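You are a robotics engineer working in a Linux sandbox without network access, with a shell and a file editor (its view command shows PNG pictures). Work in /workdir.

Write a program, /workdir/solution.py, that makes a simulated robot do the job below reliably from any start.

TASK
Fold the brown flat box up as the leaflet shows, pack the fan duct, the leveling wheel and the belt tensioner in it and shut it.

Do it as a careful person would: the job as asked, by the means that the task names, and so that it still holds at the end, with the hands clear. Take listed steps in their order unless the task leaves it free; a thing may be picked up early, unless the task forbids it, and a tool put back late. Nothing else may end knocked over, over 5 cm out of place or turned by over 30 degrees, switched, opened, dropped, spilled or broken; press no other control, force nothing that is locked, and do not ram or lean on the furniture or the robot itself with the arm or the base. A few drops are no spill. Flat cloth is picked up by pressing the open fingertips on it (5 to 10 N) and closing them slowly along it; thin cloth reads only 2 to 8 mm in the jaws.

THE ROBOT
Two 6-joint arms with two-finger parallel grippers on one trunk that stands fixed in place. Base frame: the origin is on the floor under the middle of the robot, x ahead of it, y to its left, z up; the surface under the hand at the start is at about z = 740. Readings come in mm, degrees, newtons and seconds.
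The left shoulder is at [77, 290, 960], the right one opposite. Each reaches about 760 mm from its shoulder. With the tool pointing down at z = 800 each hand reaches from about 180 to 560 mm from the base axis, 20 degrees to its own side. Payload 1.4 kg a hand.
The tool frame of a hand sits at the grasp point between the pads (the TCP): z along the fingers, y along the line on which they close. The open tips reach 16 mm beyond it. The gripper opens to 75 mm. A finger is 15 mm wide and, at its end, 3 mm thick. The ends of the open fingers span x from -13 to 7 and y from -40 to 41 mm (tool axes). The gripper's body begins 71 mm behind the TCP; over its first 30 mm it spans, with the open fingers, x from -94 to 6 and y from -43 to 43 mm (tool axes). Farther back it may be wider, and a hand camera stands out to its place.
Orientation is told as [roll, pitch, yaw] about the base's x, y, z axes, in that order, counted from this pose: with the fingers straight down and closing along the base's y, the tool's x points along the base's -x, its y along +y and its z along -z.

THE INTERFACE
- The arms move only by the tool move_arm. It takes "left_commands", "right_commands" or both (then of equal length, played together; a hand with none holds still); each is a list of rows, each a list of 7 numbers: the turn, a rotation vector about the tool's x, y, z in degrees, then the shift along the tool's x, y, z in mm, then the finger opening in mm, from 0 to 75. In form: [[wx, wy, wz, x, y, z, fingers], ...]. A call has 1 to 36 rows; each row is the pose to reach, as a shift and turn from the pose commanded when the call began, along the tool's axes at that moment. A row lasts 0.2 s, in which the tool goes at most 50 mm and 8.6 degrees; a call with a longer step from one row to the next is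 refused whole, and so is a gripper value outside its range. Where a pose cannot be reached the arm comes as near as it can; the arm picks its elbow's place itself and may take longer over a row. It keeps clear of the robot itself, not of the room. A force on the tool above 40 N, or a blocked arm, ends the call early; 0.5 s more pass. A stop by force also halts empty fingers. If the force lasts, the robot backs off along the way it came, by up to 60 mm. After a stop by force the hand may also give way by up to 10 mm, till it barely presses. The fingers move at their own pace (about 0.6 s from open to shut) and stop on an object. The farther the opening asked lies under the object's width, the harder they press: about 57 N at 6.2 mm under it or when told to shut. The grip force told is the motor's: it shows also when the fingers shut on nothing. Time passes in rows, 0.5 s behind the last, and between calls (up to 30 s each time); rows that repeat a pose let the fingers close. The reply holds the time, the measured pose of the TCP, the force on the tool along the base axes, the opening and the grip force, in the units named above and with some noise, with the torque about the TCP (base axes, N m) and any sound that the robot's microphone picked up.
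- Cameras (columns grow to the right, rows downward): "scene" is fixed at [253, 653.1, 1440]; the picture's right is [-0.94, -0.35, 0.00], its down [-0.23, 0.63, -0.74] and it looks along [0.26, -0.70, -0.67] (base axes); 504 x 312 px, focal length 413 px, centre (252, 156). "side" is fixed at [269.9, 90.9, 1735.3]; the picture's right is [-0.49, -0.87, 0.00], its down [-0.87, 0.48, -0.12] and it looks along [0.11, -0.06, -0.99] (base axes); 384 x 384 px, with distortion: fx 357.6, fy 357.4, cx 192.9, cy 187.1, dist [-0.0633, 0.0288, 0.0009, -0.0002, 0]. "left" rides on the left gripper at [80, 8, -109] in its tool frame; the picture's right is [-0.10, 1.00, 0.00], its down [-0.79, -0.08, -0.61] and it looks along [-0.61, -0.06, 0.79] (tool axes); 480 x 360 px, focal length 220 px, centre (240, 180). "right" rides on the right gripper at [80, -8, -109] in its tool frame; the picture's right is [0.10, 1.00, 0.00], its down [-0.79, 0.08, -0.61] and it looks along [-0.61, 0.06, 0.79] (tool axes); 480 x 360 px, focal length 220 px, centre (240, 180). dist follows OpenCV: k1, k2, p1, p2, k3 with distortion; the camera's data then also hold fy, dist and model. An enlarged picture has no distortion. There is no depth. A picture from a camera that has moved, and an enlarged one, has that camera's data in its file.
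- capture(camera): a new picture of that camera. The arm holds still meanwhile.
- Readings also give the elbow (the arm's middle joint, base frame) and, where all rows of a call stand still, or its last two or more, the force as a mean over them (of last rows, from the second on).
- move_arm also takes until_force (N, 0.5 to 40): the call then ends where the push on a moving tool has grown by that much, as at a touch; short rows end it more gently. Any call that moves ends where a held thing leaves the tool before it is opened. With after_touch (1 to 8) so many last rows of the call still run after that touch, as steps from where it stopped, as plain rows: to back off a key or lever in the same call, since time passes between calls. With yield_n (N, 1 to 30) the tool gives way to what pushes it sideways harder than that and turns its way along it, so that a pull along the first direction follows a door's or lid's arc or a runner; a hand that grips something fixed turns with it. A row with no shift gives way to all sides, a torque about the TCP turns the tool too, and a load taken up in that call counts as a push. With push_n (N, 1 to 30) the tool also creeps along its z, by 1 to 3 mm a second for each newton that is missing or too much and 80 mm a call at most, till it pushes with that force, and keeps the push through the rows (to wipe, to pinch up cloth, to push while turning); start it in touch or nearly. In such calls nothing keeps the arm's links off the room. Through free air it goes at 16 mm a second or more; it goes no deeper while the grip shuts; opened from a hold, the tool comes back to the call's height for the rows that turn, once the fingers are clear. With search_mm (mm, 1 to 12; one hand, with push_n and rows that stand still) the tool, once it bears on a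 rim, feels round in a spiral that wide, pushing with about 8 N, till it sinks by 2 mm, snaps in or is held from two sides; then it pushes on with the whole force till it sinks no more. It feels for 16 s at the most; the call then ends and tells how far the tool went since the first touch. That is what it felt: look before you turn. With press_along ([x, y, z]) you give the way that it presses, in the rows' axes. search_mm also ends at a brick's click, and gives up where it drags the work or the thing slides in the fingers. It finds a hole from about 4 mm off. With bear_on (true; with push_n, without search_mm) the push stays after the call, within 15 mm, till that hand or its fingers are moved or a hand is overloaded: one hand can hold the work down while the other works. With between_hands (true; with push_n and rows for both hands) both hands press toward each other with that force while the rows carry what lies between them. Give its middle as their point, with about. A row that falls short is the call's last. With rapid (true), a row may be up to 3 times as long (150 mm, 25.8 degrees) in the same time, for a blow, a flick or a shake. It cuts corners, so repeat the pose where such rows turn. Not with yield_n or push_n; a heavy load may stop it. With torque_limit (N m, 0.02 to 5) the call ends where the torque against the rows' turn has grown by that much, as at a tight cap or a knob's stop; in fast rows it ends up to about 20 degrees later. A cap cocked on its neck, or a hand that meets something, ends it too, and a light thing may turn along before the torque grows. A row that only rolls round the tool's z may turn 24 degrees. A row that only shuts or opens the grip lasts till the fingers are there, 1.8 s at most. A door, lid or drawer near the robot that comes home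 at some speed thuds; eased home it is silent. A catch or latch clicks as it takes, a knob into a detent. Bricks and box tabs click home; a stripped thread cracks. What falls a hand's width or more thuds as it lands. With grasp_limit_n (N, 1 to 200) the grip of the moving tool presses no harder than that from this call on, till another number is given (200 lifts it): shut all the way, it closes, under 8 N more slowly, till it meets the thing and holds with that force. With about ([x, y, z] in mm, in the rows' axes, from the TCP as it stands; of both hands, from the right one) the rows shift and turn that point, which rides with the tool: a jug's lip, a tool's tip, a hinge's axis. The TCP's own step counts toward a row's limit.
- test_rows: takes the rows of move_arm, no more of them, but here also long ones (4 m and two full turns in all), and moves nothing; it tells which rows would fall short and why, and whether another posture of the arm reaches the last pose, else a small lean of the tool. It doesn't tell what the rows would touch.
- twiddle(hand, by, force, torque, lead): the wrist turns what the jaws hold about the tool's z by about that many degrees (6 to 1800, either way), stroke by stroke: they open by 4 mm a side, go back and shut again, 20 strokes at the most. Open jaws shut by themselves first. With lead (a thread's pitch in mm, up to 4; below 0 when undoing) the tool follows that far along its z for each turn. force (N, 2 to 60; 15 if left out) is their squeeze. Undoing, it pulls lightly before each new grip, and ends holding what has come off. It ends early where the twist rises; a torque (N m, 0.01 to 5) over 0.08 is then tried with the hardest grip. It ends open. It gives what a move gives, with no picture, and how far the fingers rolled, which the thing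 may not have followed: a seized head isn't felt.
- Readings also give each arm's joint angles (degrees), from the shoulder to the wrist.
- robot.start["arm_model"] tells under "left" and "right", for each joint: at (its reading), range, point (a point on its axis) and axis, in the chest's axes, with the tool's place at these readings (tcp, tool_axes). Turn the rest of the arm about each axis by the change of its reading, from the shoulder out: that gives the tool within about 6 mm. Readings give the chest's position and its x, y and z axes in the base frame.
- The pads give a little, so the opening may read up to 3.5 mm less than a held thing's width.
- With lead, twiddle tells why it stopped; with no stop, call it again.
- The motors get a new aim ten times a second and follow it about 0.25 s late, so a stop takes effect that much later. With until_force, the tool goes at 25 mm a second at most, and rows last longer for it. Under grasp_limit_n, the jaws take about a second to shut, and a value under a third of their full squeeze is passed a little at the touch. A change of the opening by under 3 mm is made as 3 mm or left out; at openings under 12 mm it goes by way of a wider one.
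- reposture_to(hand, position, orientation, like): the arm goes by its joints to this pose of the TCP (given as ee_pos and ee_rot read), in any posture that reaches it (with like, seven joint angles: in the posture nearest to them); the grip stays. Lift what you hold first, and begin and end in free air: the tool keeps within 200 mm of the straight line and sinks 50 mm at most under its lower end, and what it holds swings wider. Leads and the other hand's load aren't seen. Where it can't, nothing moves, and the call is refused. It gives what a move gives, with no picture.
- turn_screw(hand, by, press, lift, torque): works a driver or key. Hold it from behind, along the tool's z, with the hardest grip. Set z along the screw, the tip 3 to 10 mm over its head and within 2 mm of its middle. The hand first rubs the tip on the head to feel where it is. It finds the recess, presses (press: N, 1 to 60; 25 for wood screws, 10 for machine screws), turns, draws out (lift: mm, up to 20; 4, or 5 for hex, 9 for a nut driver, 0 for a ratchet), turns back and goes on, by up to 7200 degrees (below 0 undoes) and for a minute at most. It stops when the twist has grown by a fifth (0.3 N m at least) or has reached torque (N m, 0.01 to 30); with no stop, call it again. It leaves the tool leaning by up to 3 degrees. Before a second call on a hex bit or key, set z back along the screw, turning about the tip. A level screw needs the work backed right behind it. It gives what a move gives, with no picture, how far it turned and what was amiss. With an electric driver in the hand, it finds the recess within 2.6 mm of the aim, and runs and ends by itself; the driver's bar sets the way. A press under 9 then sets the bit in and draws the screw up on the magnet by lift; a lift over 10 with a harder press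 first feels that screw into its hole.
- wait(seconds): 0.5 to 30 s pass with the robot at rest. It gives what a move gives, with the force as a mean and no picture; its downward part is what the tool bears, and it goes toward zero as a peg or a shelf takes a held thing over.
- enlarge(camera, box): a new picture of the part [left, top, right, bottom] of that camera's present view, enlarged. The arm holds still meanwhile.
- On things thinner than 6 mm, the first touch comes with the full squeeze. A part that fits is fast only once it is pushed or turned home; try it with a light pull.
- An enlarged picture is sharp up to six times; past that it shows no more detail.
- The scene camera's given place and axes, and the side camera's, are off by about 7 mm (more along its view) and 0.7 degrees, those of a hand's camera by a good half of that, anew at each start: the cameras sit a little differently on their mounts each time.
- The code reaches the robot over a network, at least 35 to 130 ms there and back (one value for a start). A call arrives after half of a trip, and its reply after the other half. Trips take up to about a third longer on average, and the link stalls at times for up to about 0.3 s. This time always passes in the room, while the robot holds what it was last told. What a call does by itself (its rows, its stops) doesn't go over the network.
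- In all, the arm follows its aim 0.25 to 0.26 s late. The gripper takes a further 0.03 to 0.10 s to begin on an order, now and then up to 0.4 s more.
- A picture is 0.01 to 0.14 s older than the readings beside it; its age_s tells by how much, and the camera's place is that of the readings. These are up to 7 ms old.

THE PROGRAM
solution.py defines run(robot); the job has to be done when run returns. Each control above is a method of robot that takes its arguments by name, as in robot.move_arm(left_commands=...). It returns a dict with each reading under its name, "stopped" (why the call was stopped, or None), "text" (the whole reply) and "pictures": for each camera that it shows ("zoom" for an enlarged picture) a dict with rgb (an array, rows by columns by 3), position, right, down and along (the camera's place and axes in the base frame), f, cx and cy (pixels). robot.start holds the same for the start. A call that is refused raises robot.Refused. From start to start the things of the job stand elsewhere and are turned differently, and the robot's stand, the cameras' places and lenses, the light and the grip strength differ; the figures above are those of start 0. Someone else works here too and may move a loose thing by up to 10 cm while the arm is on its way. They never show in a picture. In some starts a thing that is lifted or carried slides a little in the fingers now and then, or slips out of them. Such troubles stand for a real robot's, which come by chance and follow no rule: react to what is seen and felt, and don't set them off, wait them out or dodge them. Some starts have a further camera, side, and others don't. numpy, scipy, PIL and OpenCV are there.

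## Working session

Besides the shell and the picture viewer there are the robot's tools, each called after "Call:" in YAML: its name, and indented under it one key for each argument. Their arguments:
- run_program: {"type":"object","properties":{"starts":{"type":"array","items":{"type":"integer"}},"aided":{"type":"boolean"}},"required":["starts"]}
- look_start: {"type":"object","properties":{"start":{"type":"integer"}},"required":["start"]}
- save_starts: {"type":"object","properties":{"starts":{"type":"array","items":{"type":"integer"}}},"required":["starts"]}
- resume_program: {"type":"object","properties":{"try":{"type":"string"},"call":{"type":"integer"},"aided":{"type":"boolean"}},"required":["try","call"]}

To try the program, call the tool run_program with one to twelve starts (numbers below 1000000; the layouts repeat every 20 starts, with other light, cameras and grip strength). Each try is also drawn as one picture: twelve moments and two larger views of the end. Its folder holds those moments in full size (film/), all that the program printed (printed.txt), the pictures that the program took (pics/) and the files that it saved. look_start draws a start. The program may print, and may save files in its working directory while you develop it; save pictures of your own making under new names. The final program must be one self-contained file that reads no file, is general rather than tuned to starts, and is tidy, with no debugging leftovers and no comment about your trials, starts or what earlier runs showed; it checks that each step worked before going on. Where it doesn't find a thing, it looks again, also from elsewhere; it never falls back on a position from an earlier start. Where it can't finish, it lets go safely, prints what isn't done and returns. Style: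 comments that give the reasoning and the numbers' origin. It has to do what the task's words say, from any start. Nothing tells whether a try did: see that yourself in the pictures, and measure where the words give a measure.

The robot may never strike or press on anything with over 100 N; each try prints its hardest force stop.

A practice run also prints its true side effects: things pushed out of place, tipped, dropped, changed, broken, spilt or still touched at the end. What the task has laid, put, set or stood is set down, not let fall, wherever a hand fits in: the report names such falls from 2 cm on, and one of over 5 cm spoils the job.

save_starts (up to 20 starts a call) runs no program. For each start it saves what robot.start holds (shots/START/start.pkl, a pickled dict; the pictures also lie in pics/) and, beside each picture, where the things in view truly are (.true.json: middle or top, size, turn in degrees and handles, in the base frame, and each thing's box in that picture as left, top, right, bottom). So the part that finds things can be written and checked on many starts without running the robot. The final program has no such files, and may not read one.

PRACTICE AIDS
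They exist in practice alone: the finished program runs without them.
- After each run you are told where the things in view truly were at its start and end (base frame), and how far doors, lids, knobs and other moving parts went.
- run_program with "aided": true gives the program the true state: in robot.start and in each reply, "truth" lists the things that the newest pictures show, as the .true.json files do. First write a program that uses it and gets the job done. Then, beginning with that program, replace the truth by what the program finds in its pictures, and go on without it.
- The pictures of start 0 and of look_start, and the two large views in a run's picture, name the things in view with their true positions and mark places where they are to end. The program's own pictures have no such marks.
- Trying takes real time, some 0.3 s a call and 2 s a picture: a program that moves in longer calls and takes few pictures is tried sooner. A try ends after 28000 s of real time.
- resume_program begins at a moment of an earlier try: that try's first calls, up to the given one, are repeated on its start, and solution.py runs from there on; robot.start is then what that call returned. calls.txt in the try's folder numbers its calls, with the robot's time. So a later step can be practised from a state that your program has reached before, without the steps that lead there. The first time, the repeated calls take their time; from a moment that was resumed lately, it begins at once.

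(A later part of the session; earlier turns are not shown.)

```bash
cd /workdir && cat src/g_job.py
```

```text
# ---------------------------------------------------------------- the job
# Creases spring back: a fold keeps a third of its angle if that is small, and 0.6 of it if it is large and held
# for some seconds. So each is bent far beyond its mark. A crease yields at about 1.7 N mm for each mm of its
# length; that gives the moments below.

HOLD = 24.0     # N with which one hand keeps the blank from sliding while the other pushes on an edge
LOCKED = {'front wall': 89, 'wall top': 85, 'inner wall': 94,
          'left side': 89, 'right side': 89, 'left front ear': 90, 'right front ear': 90}


class Job(Worker):
    """The steps of the leaflet. Coordinates are in the box frame."""
    seatings = 0
    foothold = -59.5        # the fingers guide the flap in if they stand on the front wall between x = -64 and -55.5

    def outcomes(self, name, angles, *also):
        """Note the angles that a crease may be left at, and the creases that may change a little with it."""
        self.cases = [{name: a, **{other: self.angles()[other] for other in also}} for a in angles]

    # ---- sides

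    def start_side(self, other):
        """Give a side crease a first bend, so that a finger gets under its edge.

        No finger gets under flat card. So this side is held down, and the other hand presses on the opposite
        edge and lifts it by friction: the whole blank hinges up on the held side's crease.
        """
        hand = OTHER[other]
        s, name = SIDE[hand], other + ' side'
        holder = self.holder(other, [0, -s * 96], -s * Y, 25, 0)
        radius = 206 if self.angles()[hand + ' side'] < 45 else 164     # to that side's edge or, if it stands, its foot

        def finger(y, z, force=NO_FORCE):
            return self.aim(hand, [0, s * y, z], leaning(s * Y, 12), np.multiply(force, [1, s, 1]), 50, s)

        def arc(a, press=12):
            (c, n), lift = cos_sin(a), 1 + min(0.12 * a, 2)
            return finger(-86 + radius * c, 1 + radius * n, [0, -press * c - lift * n, -press * n + lift * c])
        self.approach(**{other: lambda: holder(70), hand: lambda: finger(140, 70)})
        self.outcomes(name, (19, 0), hand + ' side', other + ' lid wing')
        self.go({other: self.landing(holder, HOLD), hand: self.landing(lambda z, n=0: finger(138, z, -n * Z), 4, -1)})
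        self.go({other: [holder(CARD, HOLD), holder(CARD, HOLD, 4 * s * Y)],
                 hand: [finger(radius - 82, -1, [0, -4, -4]), finger(radius - 86, -1, [0, -12, -4])]}, mm=12)
        self.go({hand: [arc(a) for a in np.linspace(0, 54, 10)]}, mm=12)
        self.wait(3)
        self.go({hand: [arc(a) for a in (40, 30, 20)] + [arc(12, 3), finger(140, 55)]}, mm=25)
        self.go({other: [holder(8), holder(70)], hand: [finger(140, 70)]})
        self.look(slack=12)

    def side_up(self, hand):
        """Slip the shut fingers under a side, and push it up and far over while the bottom is held."""
        s, other, name = SIDE[hand], OTHER[hand], hand + ' side'
        holder = self.holder(other, [0, -s * 15], -s * Y, 25, 0)

        def finger(y, z):
            return self.aim(hand, [0, s * y, z], leaning(s * Y, 33))

        def arc(a):
            R = leaning(s * Y, np.interp(a, [45, 80, 105, 140], [33, 14, 12, 30]))
            moment = np.clip((a - first) / 14, 0, 1) * np.interp(a, [35, 60, 75, 90], [150, 210, 210, 175])
            return bearing(name, {name: a}, name, 43.5, np.interp(a, [100, 135], [27, 31]), R, moment)
        self.approach(**{other: lambda: holder(70), hand: lambda: finger(140, 70)})
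        first = self.angles()[name]
        self.outcomes(name, (80, 55, 25, 5), hand + ' front ear', hand + ' back ear')
        self.go({other: self.landing(holder, HOLD) + [holder(CARD, HOLD, 3 * s * Y)],
                 hand: [finger(138, z) for z in (30, 30, 26, 22, 18, 14, 10, SCOOP)] + [finger(y, SCOOP) for y in (132, 123, 114)]})
        trim = self.steer(hand, [[arc(a) for a in (min(first + 8, 35), 40, 55, 65, 75)]], 0.8 * Z, mm=10)
        self.steer(hand, [[arc(a) for a in leg] for leg in ((90, 105, 118), (133, 148), (156,))],
                   0.4 * Y + 0.8 * Z, trim, mm=10)
        self.wait(3.5)
        self.go({hand: [finger(70, 30), finger(90, 40), finger(115, 45), finger(115, 70)],
                 other: [holder(CARD, HOLD)]}, mm=25)
        self.go({other: [holder(8), holder(70)]})
        self.look(slack=5)
        if self.angles()[name] < 25:        # the finger did not get under it
            self.start_side(hand)

    # ---- ears

    def ear_in(self, which, end):
        """Sweep an ear round with the side of the shut fingers: the left hand at the back, the right at the front."""
        name, hand = f'{which} {end} ear', 'left' if end == 'back' else 'right'
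        if end == 'back':
            holder = self.holder('right', [-48, 15], -X, 32, -90)
        else:
            holder = self.holder('left', [25, 25], X, 25, -90)
        fingers = np.array([[x, y * (2.3 + 0.17 * d), -d] for d in np.linspace(0, 26, 5)
                            for x in (7, -5 - 1.1 * d) for y in (1, -1)])       # the corners of their last 26 mm

        def arc(a, off=0.0):
            angles = {**self.angles(), name: a}
            inward = panel_frame(name, angles)[:3, 2]
            # The fingers lean off the ear and bear on it low down, lest they tip the soft side over with it.
            # At the left front ear they lean less at first, for the stand is near.
            lean = np.interp(a, [0, 70], [6 if name == 'left front ear' else 14, 14])
            toward = (X * (10 if end == 'back' else -22) - lean * inward) * [1, 1, 0]
            R = leaning(toward, np.linalg.norm(toward), 0 if end == 'back' else SIDE[which] * np.clip(a, 0, 75))
            point, force = bending(name, angles, name, 34, CARD / 2 + off, 0 if off else 55 * np.clip(a / 30, 0, 1))
            corners = fingers @ R.T
            foremost = np.average(corners, axis=0, weights=np.exp(corners @ inward / 2))
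            return point - [*foremost[:2], 10], R, force

        def above(a, off):
            tip, R, _ = arc(a, off)
            return self.aim(hand, [*tip[:2], 75], R)
        first = np.clip(self.angles()[name] - 10, 0, 40)
        # A front ear is to rest at about 72 degrees: then it presses on the front wall, clear of the inner wall.
        peak = (148 if end == 'back' else 134) + 10 * (first > 30)
        self.approach(**{OTHER[hand]: lambda: holder(70), hand: lambda: above(first, 23)})
        self.outcomes(name, (0.55 * peak, 45, 5), which + ' side')
        self.go({OTHER[hand]: self.landing(holder, 14), hand: [above(first, 23), self.aim(hand, *arc(first, 13))]})
        legs = np.linspace(first, 60, 4), (80, 95, peak - 28), (peak - 14, peak)
        self.steer(hand, [[arc(a) for a in leg] for leg in legs], 0.6, mm=14)
        self.wait(3)
        away = [self.aim(hand, *arc(peak - 12, 10)), above(peak - 12, 10)]
        if end == 'back':       # from there the hand's own fingers would hide the ear
            away.append(self.aim(hand, [135, SIDE[which] * 45, 90], leaning(X, 10)))
        self.go({hand: away, OTHER[hand]: [holder(CARD, 14), holder(8), holder(70)]}, mm=25)
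        self.look(slack=3)

    # ---- front

    def front_bend(self):
        """The angle of the double crease between the front wall and the inner wall."""
        return self.angles()['wall top'] + self.angles()['inner wall']

    def front_edge(self):
        return apply(panel_frame('inner wall', self.angles()), [42, 0, -CARD / 2])

    def start_front(self):
        """Press on the inner wall's edge and lift it by friction, so that a finger gets under it afterwards."""
        holder = self.holder('left', [25, 25], X, 25, -90)

        def edge(x, z, push=0.0, lift=0.0):
            return np.array([x, 0, z]), leaning(-X, 12, -90), [push, 0, lift], 50, -1

        def finger(*values):
            return self.aim('right', *edge(*values))
        self.approach(left=lambda: holder(70), right=lambda: finger(-170, 70))
        self.cases = [{'front wall': a / 8, 'wall top': a, 'inner wall': a / 4} for a in (20, 0, 45)]
        self.go({'left': self.landing(holder, HOLD), 'right': self.landing(lambda z, n=0: finger(-169, z, 0, -n), 4, -1)})
        self.go({'left': [holder(CARD, HOLD), holder(CARD, HOLD, -5 * X)],
                 'right': [finger(-158, -1, 4, -4), finger(-154, -1, 11, -4)]}, mm=12)
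        # The edge's own way round the double crease, with a force that turns from pressing on it to lifting it.
        legs = ((-155, 7, 11, 2), (-152, 17, 11, 2), (-147, 28, 10, 2)), ((-140, 38, 9, 0), (-134, 44, 9, -1))
        trim = self.steer('right', [[edge(*v) for v in leg] for leg in legs], 0.6, mm=6)
        for _ in range(5):      # the crease gives way all at once, so the rest goes by small steps
            if self.tip('right', -1)[0] < -130:
                trim = self.steer('right', [[edge(-126, 41, 8, -2)]], 0.4, trim, mm=6)
        self.wait(2.5)
        self.go({'right': [finger(-145, 52), finger(-170, 58), finger(-170, 70)],
                 'left': [holder(CARD, HOLD), holder(8), holder(70)]}, mm=25)
        self.look(slack=5)

    def front_up(self):
        """Pinch the inner wall by its faces, and pull the front wall up by it."""
        holder = self.holder('left', [0, 25], X, 25, -90)

        def outer(x, z, push=0.0):
            return self.aim('right', [x, 0, z], leaning(-X, 33, -90), [push, 0, push / 2], 40, -1)

        def pinching(a, slope, moment=0.0, gap=0.0, r=20, thrust=0.0):
            """The front wall at the angle a, and the fingers along the inner wall, which has this slope."""
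            angles = {'front wall': a, 'wall top': slope - a}
            force = bending('front wall', angles, 'wall top', 0, 0, moment)[1]
            force -= thrust * panel_frame('front wall', angles)[:3, 0]
            tip = apply(panel_frame('inner wall', angles), [r, 0, 0])
            return self.aim('right', tip, leaning(-X, 90 - slope, -90), force, gap)
        if self.front_edge()[2] < 10.5:
            return self.start_front()
        self.approach(left=lambda: holder(70), right=lambda: outer(self.front_edge()[0] - 15, 70))
        x, _, z = self.front_edge()
        z, first = max(z - 15, SCOOP), self.angles()['front wall']
        self.cases = [{**{name: self.angles()[name] for name in LOCKED}, 'front wall': a, 'wall top': b, 'inner wall': 4}
                      for a, b in ((46, 24), (25, 30), (3, 40), (3, 20))]
        self.go({'left': self.landing(holder, HOLD) + [holder(CARD, HOLD, -3 * X)],
                 'right': [outer(x - 15, z + up) for up in (23, 23, 19, 15, 11, 7, 3, 0)]
                 + [outer(x - 15 + ahead, z) for ahead in (8, 16, 24)] + [outer(x + 14, z + 2, 2)]})
        first = max(first, 8)       # the front wall gives elastically
        self.go({'right': [pinching(first, 57, 60, 14), pinching(first, 57, 60)]}, mm=6, rest=3)
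        if self.front_bend() < 20:
            # It is still too stiff to be rolled later. The thrust along the front wall makes the lower crease
            # of the two give way, as it must for the inner wall to clear the ears.
            self.go({'right': [pinching(15, slope, -60, thrust=12) for slope in (57, 92)]}, mm=6, deg=4)
            self.wait(2)
        # The inner wall stays 8 degrees ahead of the front wall, so the double crease keeps its bend for later.
        arm, steepest = self.hands.arm['right'], 93
        while steepest > 75 and arm.solve(pinching(steepest - 8, steepest)[0], self.hands.joints('right'))[1] > 2:
            steepest -= 3
        arc = ((20, 78, 130), (40, 90, 220), (60, 93, 300), (steepest - 8, 93, 380))
        self.go({'right': [pinching(a, min(slope, steepest), moment) for a, slope, moment in arc if a > first]},
                mm=8, deg=4)
        self.wait(4)
        rest = 0.6 * (steepest - 8)
        self.go({'right': [pinching(rest + 15, steepest - 3), pinching(rest, rest + 28),
                           pinching(rest, rest + 28, gap=36), pinching(rest, rest + 28, gap=36, r=65)],
                 'left': [holder(CARD, HOLD)] * 3 + [holder(8)]}, mm=12)
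        self.go({'left': [holder(70)], 'right': [outer(-150, 100)]})
        self.look(slack=5)

    def front_raised(self):
        return self.angles()['front wall'] > 30 and self.front_bend() > 14

    def front_over(self):
        """Push the front wall upright, roll the inner wall over the ears, and pinch the two together."""
        holder = self.holder('left', [25, 25], X, 25, -90)

        def finger(x, z, lean, gap=0.0, press=0.0, y=0.0):
            return self.aim('right', [x, y, z], leaning(-X, lean, -90), -press * Z, gap, 1)

        def rising(a):
            load = np.clip((a - first) / 14, 0, 1)
            angles = {'front wall': a, 'wall top': max(bent - 18, 0) + 8 * load, 'inner wall': 8 * load}
            R = leaning(-X, np.interp(a, [30, 70], [33, 20]), -90)
            return *bearing('front wall', angles, 'inner wall', 42, reach, R, 230 * load), 20 + 38 * load, 1

        def rolling(wall, a, gap, lean):
            """The inner finger rolls the inner wall by a degrees, while the outer one stays behind the front wall."""
            P = panel_frame('inner wall', {'front wall': wall, 'wall top': a / 2, 'inner wall': a / 2})
            force = np.maximum(P[:3, 2] * np.interp(a, [45, 100], [4.5, 8]), [0, -8, -8])
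            return apply(P, [28, 0, -2.5]) - [1.5, 0, 1.5], leaning(-X, lean, -90), force, gap, 1
        self.approach(left=lambda: holder(70), right=lambda: finger(-150, 80, 33))
        first, bent = self.angles()['front wall'], self.front_bend()
        # The more the double crease is bent, the nearer to it the push must be for the front wall to rise.
        reach = np.interp(bent, [30, 60], [26, 8])
        self.cases = [LOCKED] + [{**{name: self.angles()[name] for name in LOCKED}, 'front wall': a, 'wall top': b,
                                  'inner wall': b / 2} for a, b in ((60, 60), (52, 30))]
        hold = self.landing(holder, HOLD) + [holder(CARD, HOLD, -3 * X)]
        if bent > 75:       # it has sprung open again: the outer finger sets the front wall up
            self.go({'left': hold, 'right': [finger(-71, 95, 30, 40), finger(-71, 53, 30, 40)]}, mm=20)
            trim, legs = NO_FORCE, [[rolling(88, 80, 40, 30)]]
        else:
            self.go({'left': hold, 'right': [self.aim('right', *rising(first - 15))]})
            legs = np.linspace(first, 86, 5)[1:].reshape(2, 2)
            trim = self.steer('right', [[rising(a) for a in leg] for leg in legs], 0.8, mm=10)
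            trim = np.clip(trim, -6, 6)     # any more is the finger's sliding on the card, not the arm's error
            legs = [[rolling(85, max(a, bent), 58, 20) for a in leg] for leg in ((36, 50), (65, 80))]
        trim = self.steer('right', legs, 0.7, trim, mm=8, deg=3, rest=1)
        # The inner wall drags the ears along and may land on them; they slip back when the front wall is rocked.
< truncated lines 242-265 >
        """Press on the wall's top over both tabs till they click home."""
        def fingers(z, press=0.0):
            return self.aim('left', [-63, 0, z], leaning(X, 0, 180), -press * Z, 75)
        self.park('right')
        self.approach(left=lambda: fingers(100))
        self.cases = [LOCKED, {'front wall': 60, 'wall top': 60, 'inner wall': 30}]
        self.go({'left': self.landing(fingers, 8, 46)}, rest=2)
        for press in (16, 26):
            self.go({'left': [fingers(46, press - 4), fingers(46, press)]}, rest=2)
        self.go({'left': [fingers(52), fingers(110)]})
        self.look(['left'], slack=3)

    def lock_front(self):
        if not self.front_raised():
            self.front_up()
        if self.front_raised() and self.angles()['front wall'] < 82:
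            self.hands.clicks = self.seatings = 0
            self.front_over()
        if self.angles()['front wall'] >= 82:
            self.seat_tabs()
            self.seatings += 1

    def front_locked(self):
        """The wall stands, and both tabs have clicked; or, unheard, it has stayed up through three seatings."""
        return self.angles()['front wall'] >= 82 and self.seatings >= (1 if self.hands.clicks >= 2 else 3)

    # ---- back wall and lid

    def back_wall_up(self, place):
        """Tip the box up by its front wall, over the back crease: the lid stays on the table and bends up on it."""
        grip = tip_at([-63.2, 0, 22], leaning(Y, 15, -90))
        self.clear_away()
        self.take(grip)
        self.slide([self.cleared(place, BOX_ROOM)], BOX_ROOM)
        self.outcomes('back wall', (36, 15), 'lid')

        def tipped(a):
            hinge = pose([0, 0, -3 * min(a / 20, 1)]) @ inv(folded({'back wall': a})['back wall'])
            return self.at('left', hinge @ grip, 0)
        level = self.eyes.tool('left')
        try:
            self.go({'left': [tipped(a) for a in np.linspace(0, 84, 10)]}, mm=25, rest=1)
            self.wait(4)
        finally:        # whatever happens, the box is set down before it is let go
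            reached = apart(level, self.eyes.tool('left'))[1]
            self.go({'left': [tipped(a) for a in np.linspace(reached, 0, 9)[1:]]}, mm=25, rest=1)
        self.release(slack=8)

    def pinch(self, hand, name, tip, toward, flip):
        """Rows for a hand that holds a panel by its faces, with its tips at a point of the blank, from a side."""
        side = unit([*toward, 0])
        grip = tip_at([*tip, CARD / 2], frame(-side, flip * np.cross(Z, side)))

        def row(angles={}, back=0.0, gap=0.0):
            return self.at(hand, folded({**self.angles(), **angles})[name] @ backed(grip, back), gap)
        return row

    def twist(self, hand, pinch, peak, rest, seconds):
        """Bend a pinched panel to the peak angles, hold it, ease it back to about where it will rest, and let go."""
        def ramp(a, b, count):
            return [pinch({name: a[name] + s * (b[name] - a[name]) for name in b}) for s in np.linspace(0, 1, count)[1:]]
        self.go({hand: ramp(self.angles(), peak, 11)}, rest=1)
        self.wait(seconds)
        self.go({hand: ramp(peak, rest, 5) + [pinch(rest, gap=28)] * 2 + [pinch(rest, 60, 28)]}, mm=25)

    def wing_in(self, which, place):
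        """The left hand turns the box so that the right one can roll a wing over, from the lid's free end."""
        s, name = SIDE[which], which + ' lid wing'
        pinch = self.pinch('right', name, (198, s * 102), (0.966, s * 0.26), -s)
        if self.held is None:
            self.clear_away()
        self.carry(self.cleared(place, BOX_ROOM), BOX_ROOM)
        self.go({'left': [self.at('left', self.held, 0, -6 * Z)]}, rest=1)        # so the box lies flat
        self.approach(right=lambda: pinch(back=55, gap=45))
        self.outcomes(name, (90, 55, 10), 'back wall', 'lid', 'lid flap')
        self.go({'right': [pinch(gap=45), pinch()]}, mm=25, rest=2)
        self.twist('right', pinch, {name: 165, 'back wall': 41}, {name: 92, 'back wall': 39}, 5)
        self.look(['right'], slack=6)

    def flap_in(self):
        """Fold the flap to about 62 degrees. Short of square, it presses on the front wall and holds the lid shut."""
        holder = self.holder('right', [-15, 10], [-1, 0.3, 0], 28, -90)
        pinch = self.pinch('left', 'lid flap', (248, 0), (1, 0), 1)
        self.approach(left=lambda: pinch(back=55, gap=45))
        self.approach(right=lambda: holder(70))
        self.outcomes('lid flap', (62, 30, 0), 'back wall', 'lid')
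        self.go({'right': self.landing(holder, 16)})
        self.go({'left': [pinch(gap=45), pinch()]}, mm=25, rest=2)
        self.twist('left', pinch, {'back wall': 16, 'lid': 0, 'lid flap': 116},
                   {'back wall': 33, 'lid': 0, 'lid flap': 62}, 3)
        self.go({'right': [holder(8), holder(70)]})
        self.look(slack=4)

    # ---- packing

    def packed(self, name):
        """Whether a part lies on the bottom, out of the way of the wings and the flap."""
        low, high = np.percentile(apply(inv(self.eyes.box()) @ self.places[name], PARTS[name].shape), (0, 100), axis=0)
        return low[0] > -50 and high[0] < 68 and low[1] > -74 and high[1] < 74

    def grasp(self, name):
        """The fingertips' place, the yaw and the lean with which the right hand takes a part across its width.

        The hand leans alike at the berth, so the part stays level. 15 degrees keep it off the lid, and at 38 its
        camera nears the table. Between them it leans just enough to reach with the elbow bent by 40 degrees.
        """
        part, place, arm = PARTS[name], self.places[name], self.hands.arm['right']
        tip = apply(place, [*part.grip, 5])
        heading = np.degrees(np.arctan2(*(tip - arm.shoulder)[1::-1]))
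        yaw = heading if name == 'leveling wheel' else heading + (yaw_of(place) - heading + 90) % 180 - 90
        ends = pose(tip, rot(Z, yaw)), self.eyes.box() @ pose([*part.berth[:2], 35], rot(Z, part.berth[2]))
        for lean in range(15, 39):
            if all(arm.posture(self.eyes.reading_for('right', T @ tip_at(NO_FORCE, leaning(-X, lean))))[2] > 40 for T in ends):
                break
        return tip, yaw, lean

    def hover(self, name):
        """Bring the right hand before a part, till it shows whole and where it was last seen."""
        for _ in range(5):
            tip, yaw, lean = self.grasp(name)
            self.travel(right=self.at('right', backed(tip_at(tip, rot(Z, yaw) @ leaning(-X, lean)), 70), 75, box=np.eye(4)))
            last, found = self.places[name], part_in(self.eyes, self.eyes.snap('right')[0], name)
            if not found:
                self.find_part(name)
                continue
            self.places[name], whole = found
            turned = 0 if name == 'leveling wheel' else abs((yaw_of(inv(last) @ found[0]) + 90) % 180 - 90)
            if whole and apart(last, found[0])[0] < 15 and turned < 10:
                return
        raise Snag(f'the {name} does not show clearly')

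    def pack(self, name):
        """Take a part and set it down in its berth."""
        def source(up, gap, back=0.0):
            return self.at('right', backed(tip_at(tip + up * Z, rot(Z, yaw) @ leaning(-X, lean)), back), gap, box=np.eye(4))

        def target(up, gap, shift=NO_FORCE):
            spot = offset + shift + [*part.berth[:2], CARD + 5 + up]
            return self.aim('right', spot, rot(Z, part.berth[2]) @ leaning(-X, lean), gap=gap)
        part = PARTS[name]
        self.park('left')
        self.hover(name)
        if self.packed(name):
            return
        tip, yaw, lean = self.grasp(name)
        offset = rot(Z, yaw_of(self.places[name]) - yaw + part.berth[2]) @ [*part.grip, 0]
        # A part travels low, and rises over the 46 mm wall only 130 mm before its berth.
        way = apply(inv(self.eyes.box()), tip) * [1, 1, 0] - [*part.berth[:2], 0]
        far = np.linalg.norm(way) > 170
        self.go({'right': [source(0, 75, back) for back in (30, 20, 13, 8, 4, 0)]}, mm=20, rest=1)
        self.go({'right': [source(0, 0)]}, rest=3, grasp_limit_n=30)
        self.go({'right': [source(28 if far else 56, 0)]}, mm=15)
        try:
            if self.hands.gap('right') > 12:
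                self.go({'right': [target(56, 0, 130 * unit(way) if far else way), target(56, 0)]}, mm=25, rest=1)
            if self.hands.gap('right') < 12:
                raise Snag(f'the {name} is not in the fingers')
            self.look()
            self.go({'right': [target(up, 0) for up in (56, 18, 12, 8, 5, 2, 0)]}, mm=12, rest=1)
        except Snag:
            if self.hands.gap('right') > 12:        # set it down where it is
                T = self.hands.read('right')
                self.go({'right': [(pose([*T[:2, 3], TABLE + TIP + 6], T[:3, :3]), 0)]}, mm=10, until_force=8)
            raise
        gap = self.hands.gap('right') + 12
        self.go({'right': [target(0, gap)] * 2 + [target(30, gap), target(85, 75)]}, mm=20, grasp_limit_n=200)
        self.look(slack=6)
        self.find_part(name)

    # ---- shutting

    def lid_shut(self):
        angles = self.angles()
        return angles['back wall'] > 78 and angles['back wall'] + angles['lid'] > 172

    def shut(self):
        """The left hand brings the lid down, and the right fingers, standing on the front wall, guide its flap in."""
        def heel(x, z, lean, press=0.0):
            """The right fingertips, by the corner on which they stand."""
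            R = leaning(-X, lean, 180)
            return self.aim('right', [x, 0, z] + 5 * R[:, 0], R, -press * Z, 55)

        def corner(wall, lid, back=0.0, up=0.0, push=0.0):
            """The left fingers behind the lid's free end. They keep 50 mm aside, clear of the right hand's camera."""
            end = apply(panel_frame('lid', {'back wall': wall, 'lid': lid}), [123, -50, 0])
            return self.aim('left', end + [7 + back, 0, up - 22], leaning(X, 8, -90), -push * X)

        def face(wall, lid, push, lean=52, off=2):
            """The left fingertips on the lid's outer face, 100 mm from its crease."""
            P = panel_frame('lid', {'back wall': wall, 'lid': lid})
            R = leaning([*cos_sin(-30), 0], lean, np.interp(lean, [15, 42], [-90, -130]))
            return self.aim('left', apply(P, [100, -50, -off]), R, push * P[:3, 2])
        self.park('left')
        x = self.foothold - 4
        self.approach(right=lambda: heel(x, 85, 36))
        for attempt in range(3):
            self.go({'right': self.landing(lambda z, n=0: heel(x, z, 36, n), 16, 46)[2 * bool(attempt):]}, rest=1)
            self.look(['right'], slack=2)
            miss = self.foothold - self.tip('right')[0]
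            if abs(miss) < 2.2 or attempt == 2:
                break
            x += np.clip(0.8 * miss, -6, 6)
        wall, lid = self.angles()['back wall'], self.angles()['lid']
        if wall + lid < 100:
            self.approach(left=lambda: corner(wall, lid, 18, 60))
            way = [corner(wall + (75 - wall) * s, lid + max(12 - lid, 0) * s, push=2) for s in np.linspace(0.2, 1, 5)]
            way = [corner(wall, lid, 18), corner(wall, lid), *way, face(85, max(lid, 20), 2, 15), face(90, max(lid, 30), 2, 27)]
        else:       # it has been down before
            self.approach(left=lambda: face(wall, lid, 0, 42, 50))
            way = [face(wall, lid, 0, 42)]
        self.cases = [{'back wall': a, 'lid': b, 'lid flap': c}
                      for a, b, c in ((88, 94, 86), (82, 72, 65), (80, 52, 62), (62, 35, 62), (48, 15, 62))]
        self.go({'left': way + [face(90, max(lid, 45), 2, 42), face(90, 64, 2)]}, mm=16)
        # The flap's edge now lies on the right fingers. As they stand up, they push it over the inside of the box.
        self.go({'right': [heel(x, 46, lean, 16) for lean in (31, 24, 17, 8, 0)]}, deg=3, rest=1)
        for push in (7, 11, 16, 20):
            self.go({'left': [face(90, 74, push - 3), face(90, 80, push)]}, mm=4, rest=2)
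            # The left tip is 95 mm high while the edge sticks on the fingers, and 76 mm if it stands on the wall.
            height = self.tip('left')[2]
            if height < 69:
                break
            self.go({'right': [heel(x, 46, lean, 16) for lean in (6, -3, 0)]}, deg=3)
        if height < 69:
            self.go({'left': [face(90, 82, 4)]}, mm=6)
        else:
            self.foothold += 2 * (height < 85)
            self.go({'left': [face(90, 64, 0), face(85, 45, 0, 42, 25)]}, mm=8)
        self.go({'right': [heel(x, 46, 8, 8), heel(x, 47, 12), heel(x - 10, 53, 18), heel(x - 45, 85, 30)]}, mm=10)
        if height < 69:
            for lid, push in ((88, 7), (92, 12)):
                self.go({'left': [face(90, lid, push)]}, mm=3, rest=2)
            self.wait(3)
            self.go({'left': [face(90, 92, 6)] + [face(90, lid, 0) for lid in (86, 76, 60)]}, mm=5)
        self.go({'left': [(pose([0, 0, 70]) @ self.hands.command['left'][0], 0)]})
        # Only a view from the side tells how far down the lid has stayed.
        self.park('right')
        self.travel(left=self.aim('left', [0, 110, 140], leaning(Y, 0, -90), gap=75))
        self.wait(3)
        self.look(slack=4)

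    # ---- all of it

    def steps(self):
        """Each step as (what, check, action, and where the box must lie for it)."""
        def over(name, angle):
            return lambda: self.angles()[name] > angle
        # The box comes 100 mm nearer at most, for a far blank means a far table edge.
        flat = (max(328, self.eyes.state[0] - 100), 120, 0), FLAT_ROOM
        turned, last = ((368, 160, 84), FRONT_ROOM), ((370, 135, 108), BOX_ROOM)
        for h in HANDS:
            yield f'start the {h} side', over(h + ' side', 10), partial(self.start_side, h), *flat
        for h in HANDS[::-1]:
            yield f'fold the {h} side up', over(h + ' side', 68), partial(self.side_up, h), *flat
        for end, least in (('back', 68), ('front', 61)):
            for h in HANDS[::-1]:
                yield f'fold the {h} {end} ear in', over(f'{h} {end} ear', least), partial(self.ear_in, h, end), *turned
        yield 'start the front wall', lambda: self.front_edge()[2] > 10.5, self.start_front, *turned
        yield 'raise the front wall', self.front_raised, self.front_up, *turned
        yield 'lock the front wall', self.front_locked, self.lock_front, (356, 152, 84), WALL_ROOM
        self.eyes.lock(LOCKED)
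        yield 'fold the back wall up', over('back wall', 27), partial(self.back_wall_up, (355, 140, 90))
        for h, place in zip(HANDS, ((420, 260, 242), (455, 250, 266))):
            yield f'fold the {h} wing in', over(h + ' lid wing', 82), partial(self.wing_in, h, place)
        yield 'fold the flap in', over('lid flap', 46), self.flap_in, *last
        for name in PARTS:
            yield f'pack the {name}', partial(self.packed, name), partial(self.pack, name), *last
        yield 'shut the lid', self.lid_shut, self.shut, *last
```

```bash
cd /workdir && sed -n 238,268p src/g_job.py; cat src/f_worker.py src/h_run.py
```

```text
            trim = np.clip(trim, -6, 6)     # any more is the finger's sliding on the card, not the arm's error
            legs = [[rolling(85, max(a, bent), 58, 20) for a in leg] for leg in ((36, 50), (65, 80))]
        trim = self.steer('right', legs, 0.7, trim, mm=8, deg=3, rest=1)
        # The inner wall drags the ears along and may land on them; they slip back when the front wall is rocked.
        for wall in (84, 76, 72):
            legs = [rolling(wall, 186 - wall, 58, 15)], [rolling(88, 110, 45, 12), rolling(90, 120, 36, 8)]
            y = self.steer('right', legs, 0.8, trim, mm=8, deg=3, rest=1)[1]
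            for row in (finger(-37, 23, 4, 31, 8, y), finger(-37, 13, 2, 31, 2, y)):
                self.go({'right': [row]}, mm=6, deg=3, rest=2)
            rolled = self.tip('right')[2] < 28
            if rolled:
                break
        # As the pinch eases, the fingers slide down the walls and wipe the tabs into their slots.
        for top in (14, 22, 22):
            if not rolled or self.hands.clicks >= 2:
                break
            self.go({'right': [finger(-56, top, 2, 16, 0, y)]}, mm=6, deg=3, rest=1, grasp_limit_n=200)
            self.go({'right': [finger(-64, top, 2, 0, 0, y)]}, rest=2)
            rolled = self.hands.gap('right') > 6        # both walls and the ears between them read 8 to 12
            for squeeze, z, press in ((25, top, 4), (12, top - 4, 8), (8, 5, 10), (8, 3, 12))[:4 * rolled]:
                self.go({'right': [finger(-64, z, 2, 0, press, y)]}, mm=6, rest=3, grasp_limit_n=squeeze)
        z, gap = (8, 20) if rolled else (self.tip('right')[2] + 5, 60)
        self.go({'right': [finger(-53, z, 2, gap, 0, y)]}, rest=2, grasp_limit_n=200)
        self.go({'right': [finger(-48, z + 7, 2, gap + 10), finger(-48, 85 if rolled else 105, 2, gap + 10)],
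                 'left': [holder(CARD, HOLD), holder(8), holder(70)]}, mm=20)
        self.look(slack=5)

    def seat_tabs(self):
        """Press on the wall's top over both tabs till they click home."""
        def fingers(z, press=0.0):
            return self.aim('left', [-63, 0, z], leaning(X, 0, 180), -press * Z, 75)


# ---------------------------------------------------------------- working on the box

PARKS = {'left': pose([290, 420, 975], DOWN), 'right': pose([330, -170, 950], DOWN)}
NO_FORCE = (0, 0, 0)

# The room on the table (box frame) that the card and the fingers round it need while the box is flat, while its
# front lies flat, while that is folded over, and after that. The tray must stay outside it.
FLAT_ROOM = both_halves([(-162, 82), (-120, 127), (-20, 150), (40, 150), (215, 115), (270, 62)])
FRONT_ROOM = both_halves([(-174, 25), (-162, 82), (275, 115)])
WALL_ROOM = both_halves([(-112, 85), (275, 115)])
BOX_ROOM = both_halves([(-85, 95), (110, 95)])


class Worker:
    """Puts fingers where they are meant to be on the box, moves the box about, looks, and tries again."""

    def __init__(self, robot):
        self.hands = Hands(robot)
        self.eyes = Eyes(robot, self.hands)
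        self.go, self.wait, self.angles = self.hands.go, self.hands.wait, self.eyes.angles
        self.cases = [{}]       # the angles that the step under way may leave behind
        self.held = None        # the left tool's pose on the box while it holds it by a wall
        self.tray = self.first_tray = np.zeros((0, 2))
        self.places = {}        # where each part was last seen

    # ---- hands

    def at(self, hand, T, gap, force=NO_FORCE, box=None):
        """The row that truly brings the tool to the pose T of the box frame, where it pushes with this force."""
        box = self.eyes.box() if box is None else box
        return self.hands.arm[hand].pushing(self.eyes.reading_for(hand, box @ T), box[:3, :3] @ force), gap

    def aim(self, hand, tip, R, force=NO_FORCE, gap=0.0, finger=0):
        """Like at, for a fingertip: that on the tool's +y side (finger=1), the other (-1) or their middle (0)."""
        return self.at(hand, tip_at(tip - R[:, 1] * finger * gap / 2, R), gap, force)

    def tip(self, hand, finger=0):
        return apply(inv(self.eyes.box()) @ self.eyes.tool(hand), [0, finger * self.hands.gap(hand) / 2, TIP])

    def steer(self, hand, legs, gain, trim=NO_FORCE, **options):
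        """Play legs of aims (tip, R, force, gap, finger); each makes up for a share of the last one's miss."""
        for leg in legs:
            self.go({hand: [self.aim(hand, np.add(tip, trim), *more) for tip, *more in leg]}, **options)
            trim = trim + gain * (leg[-1][0] - self.tip(hand, *leg[-1][4:]))
            trim *= 25 / max(np.linalg.norm(trim), 25)
        return trim

    def holder(self, hand, spot, toward, lean, yaw):
        """Rows for a hand that holds the card down with its shut fingers: by height, press and sideways push."""
        def row(z, press=0.0, push=NO_FORCE):
            return self.aim(hand, [*spot, z], leaning(toward, lean, yaw), push - press * Z)
        return row

    @staticmethod
    def landing(row, press, z=CARD):
        """The way down to the height z, by row(z, press). The last of it is slow: 50 mm/s strikes with 40 N.

        The press grows only in touch, for in the air it would throw the soft arm off.
        """
        return [row(z + up) for up in (20, 15, 11, 7, 3.5, 0)] + [
            row(z, n) for n in (1.5, 3, 4.5, 6, 9, 13, 18) if n < press] + [row(z, press)]

    def travel(self, **goals):
        """Take hands to rows through the air, with their tips 45 mm over the parts and over any card near by."""
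        rim = apply(self.eyes.box(), rim_at(self.angles()))

        def level(spot):
            off = np.maximum(np.linalg.norm(rim[:, :2] - spot, axis=1) - 110, 0)       # a hand is 110 mm in radius
            return max((rim[:, 2] - off).max(), TABLE + 30) + 45 + TIP
        self.go({h: self.hands.way_to(h, goal, level) for h, goal in goals.items()}, mm=45, deg=8)
        for hand in goals:
            self.hands.anchor(hand)

    def park(self, hand):
        if any(apart(self.hands.command[hand][0], PARKS[hand]) > 10):
            self.travel(**{hand: (PARKS[hand], 75)})

    def let_go(self):
        """Open the fingers a little and draw them back along themselves."""
        self.held = None
        for hand in HANDS:
            T, gap = self.hands.read(hand), min(self.hands.gap(hand) + 20, 75)
            with suppress(Snag):
                self.go({hand: [(T, gap), (T, gap), (backed(T, 55), gap)]}, grasp_limit_n=200)

    # ---- eyes

    def look(self, hands=HANDS, slack=1.0):
        if not self.eyes.look(hands, self.cases, slack):
            raise Snag('the box is not where it was')
        self.cases = [{}]

    def approach(self, **aims):
        """Bring hands to the rows that their functions give, and look from there till they are truly there."""
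        before = self.eyes.box()
        for _ in range(3):
            goals = {h: aim() for h, aim in aims.items()}
            self.travel(**goals)
            self.look(list(aims))
            if any(apart(before, self.eyes.box()) > [30, 12]):
                raise Snag('the box has moved')
            if all(all(apart(goals[h][0], aim()[0]) < [9, 5]) for h, aim in aims.items()):
                break

    def find_box(self, stray=(168, 60)):
        """Look for the box from above where it last was, and then from elsewhere."""
        self.park('right')
        x, y = np.clip(self.eyes.box()[:2, 3], [320, 130], [420, 330])
        for dx, dy in ((-40, 0), (-40, 140), (50, -30), (-70, 60)):
            self.travel(left=(pose([x + dx, y + dy, 980], DOWN), 75))
            if self.eyes.look(HANDS, self.cases, 10, stray):
                self.cases = [{}]
                return
        raise Trouble('the box is nowhere to be seen')

    def find_part(self, name):
        """Look for a part in the last pictures, and then from several places along the table."""
        for spot in (None, (330, -170), (400, -60), (300, 20), (380, -300)):
            if spot:
                self.park('left')
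                self.travel(right=(pose([*spot, 950], DOWN), 75))
                self.eyes.snap('right')
            for picture in self.eyes.pictures[::-1]:
                found = part_in(self.eyes, picture, name)
                if found:
                    self.places[name] = found[0]
                    return
        raise Trouble(f'the {name} is nowhere to be seen')

    def survey(self):
        """Calibrate the cameras by the fingertips, and find the blank, the parts and their tray."""
        for hand in HANDS:
            views = self.eyes.snap(hand)
            for x, y in ((290, 260), (270, 350), (350, 420), (400, 260)):
                if self.eyes.calibrate(views):
                    break
                self.travel(**{hand: (pose([x, SIDE[hand] * y, 950], DOWN), 75)})
                views = views + self.eyes.snap(hand)
        self.eyes.expect(Eyes.BOX, [360, 130, 0], 1)        # the middle of the search, which spans the arms' reach
        self.find_box(stray=(252, 180))
        for name in PARTS:
            self.find_part(name)
        near = np.mean([T[:2, 3] for T in self.places.values()], axis=0)
        self.tray = self.first_tray = np.vstack([near, *(tray_in(self.eyes, p, near) for p in self.eyes.pictures)])

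    # ---- moving the box

    def crowded(self, box, room, margin):
        planes = ConvexHull(room).equations
        tray = (self.tray - box[:2, 3]) @ box[:2, :2]
        return ((tray @ planes[:, :2].T + planes[:, 2]).max(1) < margin).any()

    def cleared(self, place, room):
        """This place (x, y, yaw) for the box, moved to the left till the tray is 9 mm outside the room."""
        place = np.array(place, float)
        while self.crowded(on_table(*place), room, 9):
            place[1] += 3
        return place

    def way(self, places, room):
        """The box's places from where it is through these, in quarters, each clear of the tray."""
        way = [self.eyes.state[Eyes.BOX]]
        for place in places:
            way += [self.cleared(step, room) for step in np.linspace(way[-1], place, 5)[1:]]
        return way

    def slide(self, places, room):
        """Slide the box through these places with the left hand, which grips it."""
        way = self.way(places, room)
        try:
            self.go({'left': [self.at('left', self.held, 0, box=on_table(*step)) for step in way[1:]]}, mm=25, deg=6, rest=1)
        finally:
            box = self.eyes.tool('left') @ inv(self.held)
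            self.eyes.expect(Eyes.BOX, [*box[:2, 3], way[-1][2] + yaw_of(inv(on_table(*way[-1])) @ box)], [10, 10, 4])

    def drag(self, place, room, press=13):
        """Move the flat blank with a hand pressing on each side; one hand alone slips when it tries to turn it."""
        # On a turned blank the spot that is nearer to the stand shifts away from it.
        spots = {h: np.array([np.clip(s * self.eyes.state[2], 0, 40), s * (96 if self.angles()[h + ' side'] < 45 else 45), 0])
                 for h, s in SIDE.items()}

        def row(h, z, press=0.0, ahead=np.zeros(3), box=None, lead=0.0):
            """The card rubs on the table with about 0.45 of the press."""
            tip = apply(self.eyes.box() if box is None else box, spots[h] + z * Z) + lead * ahead
            return self.at(h, tip_at(tip, leaning(SIDE[h] * Y, 25)), 0, press * (0.45 * ahead - Z), np.eye(4))

        def pulling(h, before, box, lead=8.0):
            """A fingertip that drags trails its reading by 8 mm."""
            ahead = apply(box, spots[h]) - apply(before, spots[h])
            return row(h, CARD, press, ahead / max(np.linalg.norm(ahead), 3), box, lead)

        def lagging(h):
            ahead = apply(boxes[-1], spots[h]) - apply(boxes[-2], spots[h])
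            miss = apply(boxes[-1], spots[h]) - apply(self.eyes.tool(h), TIP * Z)
            return np.clip(8 + miss @ ahead / max(np.linalg.norm(ahead), 3), 0, 25)
        self.approach(**{h: partial(row, h, 70) for h in HANDS})
        self.go({h: self.landing(partial(row, h), press) for h in HANDS})
        way = self.way([place], room)
        boxes = [on_table(*step) for step in way]
        self.go({h: [pulling(h, *pair) for pair in zip(boxes, boxes[1:])] for h in HANDS}, mm=15, rest=1)
        self.go({h: [pulling(h, *boxes[-2:], 8 + lagging(h))] for h in HANDS}, mm=8, rest=1)      # for a rougher table
        self.eyes.expect(Eyes.BOX, way[-1], [10, 10, 5])
        self.go({h: [row(h, CARD, press), row(h, 8), row(h, 70)] for h in HANDS})
        self.look()

    def take(self, grip):
        """Grip a wall of the box with the left hand."""
        self.approach(left=lambda: self.at('left', backed(grip, 55), 40))
        self.go({'left': [self.at('left', grip, 40), self.at('left', grip, 0)]}, mm=25, rest=2)
        self.held = grip

    def release(self, slack=3.0):
        grip, self.held = self.held, None
        self.go({'left': [(self.hands.command['left'][0], 30)] * 2 + [self.at('left', backed(grip, 65), 30)]}, mm=25)
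        self.look(['left'], slack)

    def carry(self, place, room):
        """Move the box by a side wall, and keep hold of it.

        The wrist turns far enough for the left wall up to a yaw of about 100 degrees, and for the right one
        from 60 on. A box that turns its lid to the robot goes round by a wide way, so the lid clears the stand.
        """
        yaw = self.eyes.state[2]
        if self.held is None and max(yaw, place[2]) < 100:
            wall = panel_frame('left side', self.angles())
            self.take(tip_at(apply(wall, [24, 0, 0]), leaning(Y, 90 - self.angles()['left side'])))
        elif self.held is None:
            self.take(tip_at([-20, -81.5, 20], leaning(Y, 0, 180)))
        round_about = [np.array(via) for via in ((450, 230, 150), (450, 250, 200))
                       if min(yaw, place[2]) + 10 < via[2] < max(yaw, place[2]) - 10]
        self.slide(round_about[::1 if place[2] > yaw else -1] + [place], room)

    def clear_away(self):
        """Park the right hand, and see from there where the tray is now."""
        self.park('right')
        if self.eyes.state[2] < 150:        # turned farther, the raised lid casts a shadow that passes for tray
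            self.tray = np.vstack([self.first_tray, tray_in(self.eyes, self.eyes.snap('right')[0], self.first_tray[0])])

    def move_box(self, place, room):
        """See to it that the box lies free at about this place, where both hands reach what comes next."""
        for _ in range(4):
            box = self.eyes.box()
            there = all(apart(box, on_table(*self.cleared(place, room))) < [22, 9]) and box[0, 3] > place[0] - 12
            if there and self.held is None and not self.crowded(box, room, 0):
                return
            self.clear_away()
            if min(self.angles()[h + ' side'] for h in HANDS) < 55:
                self.drag(self.cleared(place, room), room)
            else:
                self.carry(self.cleared(place, room), room)
                self.release()
        raise Snag('the box does not get to its place')

    def achieve(self, what, done, step, *where):
        """Do a step, with the box where it needs it, till the pictures show that it has worked."""
        lost = False
        for _ in range(5):
            try:
                if lost:
                    self.let_go()
                    self.find_box()
                    lost = False
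                if not done():
                    if where:
                        self.move_box(*where)
                    step()
                if done():
                    return
                print(f'{what}: not yet')
            except Snag as snag:
                print(f'{what}: {snag}')
                lost = True
        raise Trouble(f'could not {what}')


def run(robot):
    job = Job(robot)
    try:
        job.survey()
        for step in job.steps():
            job.achieve(*step)
        print('The box is folded, packed and shut.')
    except (Trouble, Snag, robot.Refused) as trouble:
        print(f'Not done: {trouble}. The steps after it are left undone.')
        job.let_go()
    for hand in HANDS:
        with suppress(Snag, robot.Refused):
            job.park(hand)
```

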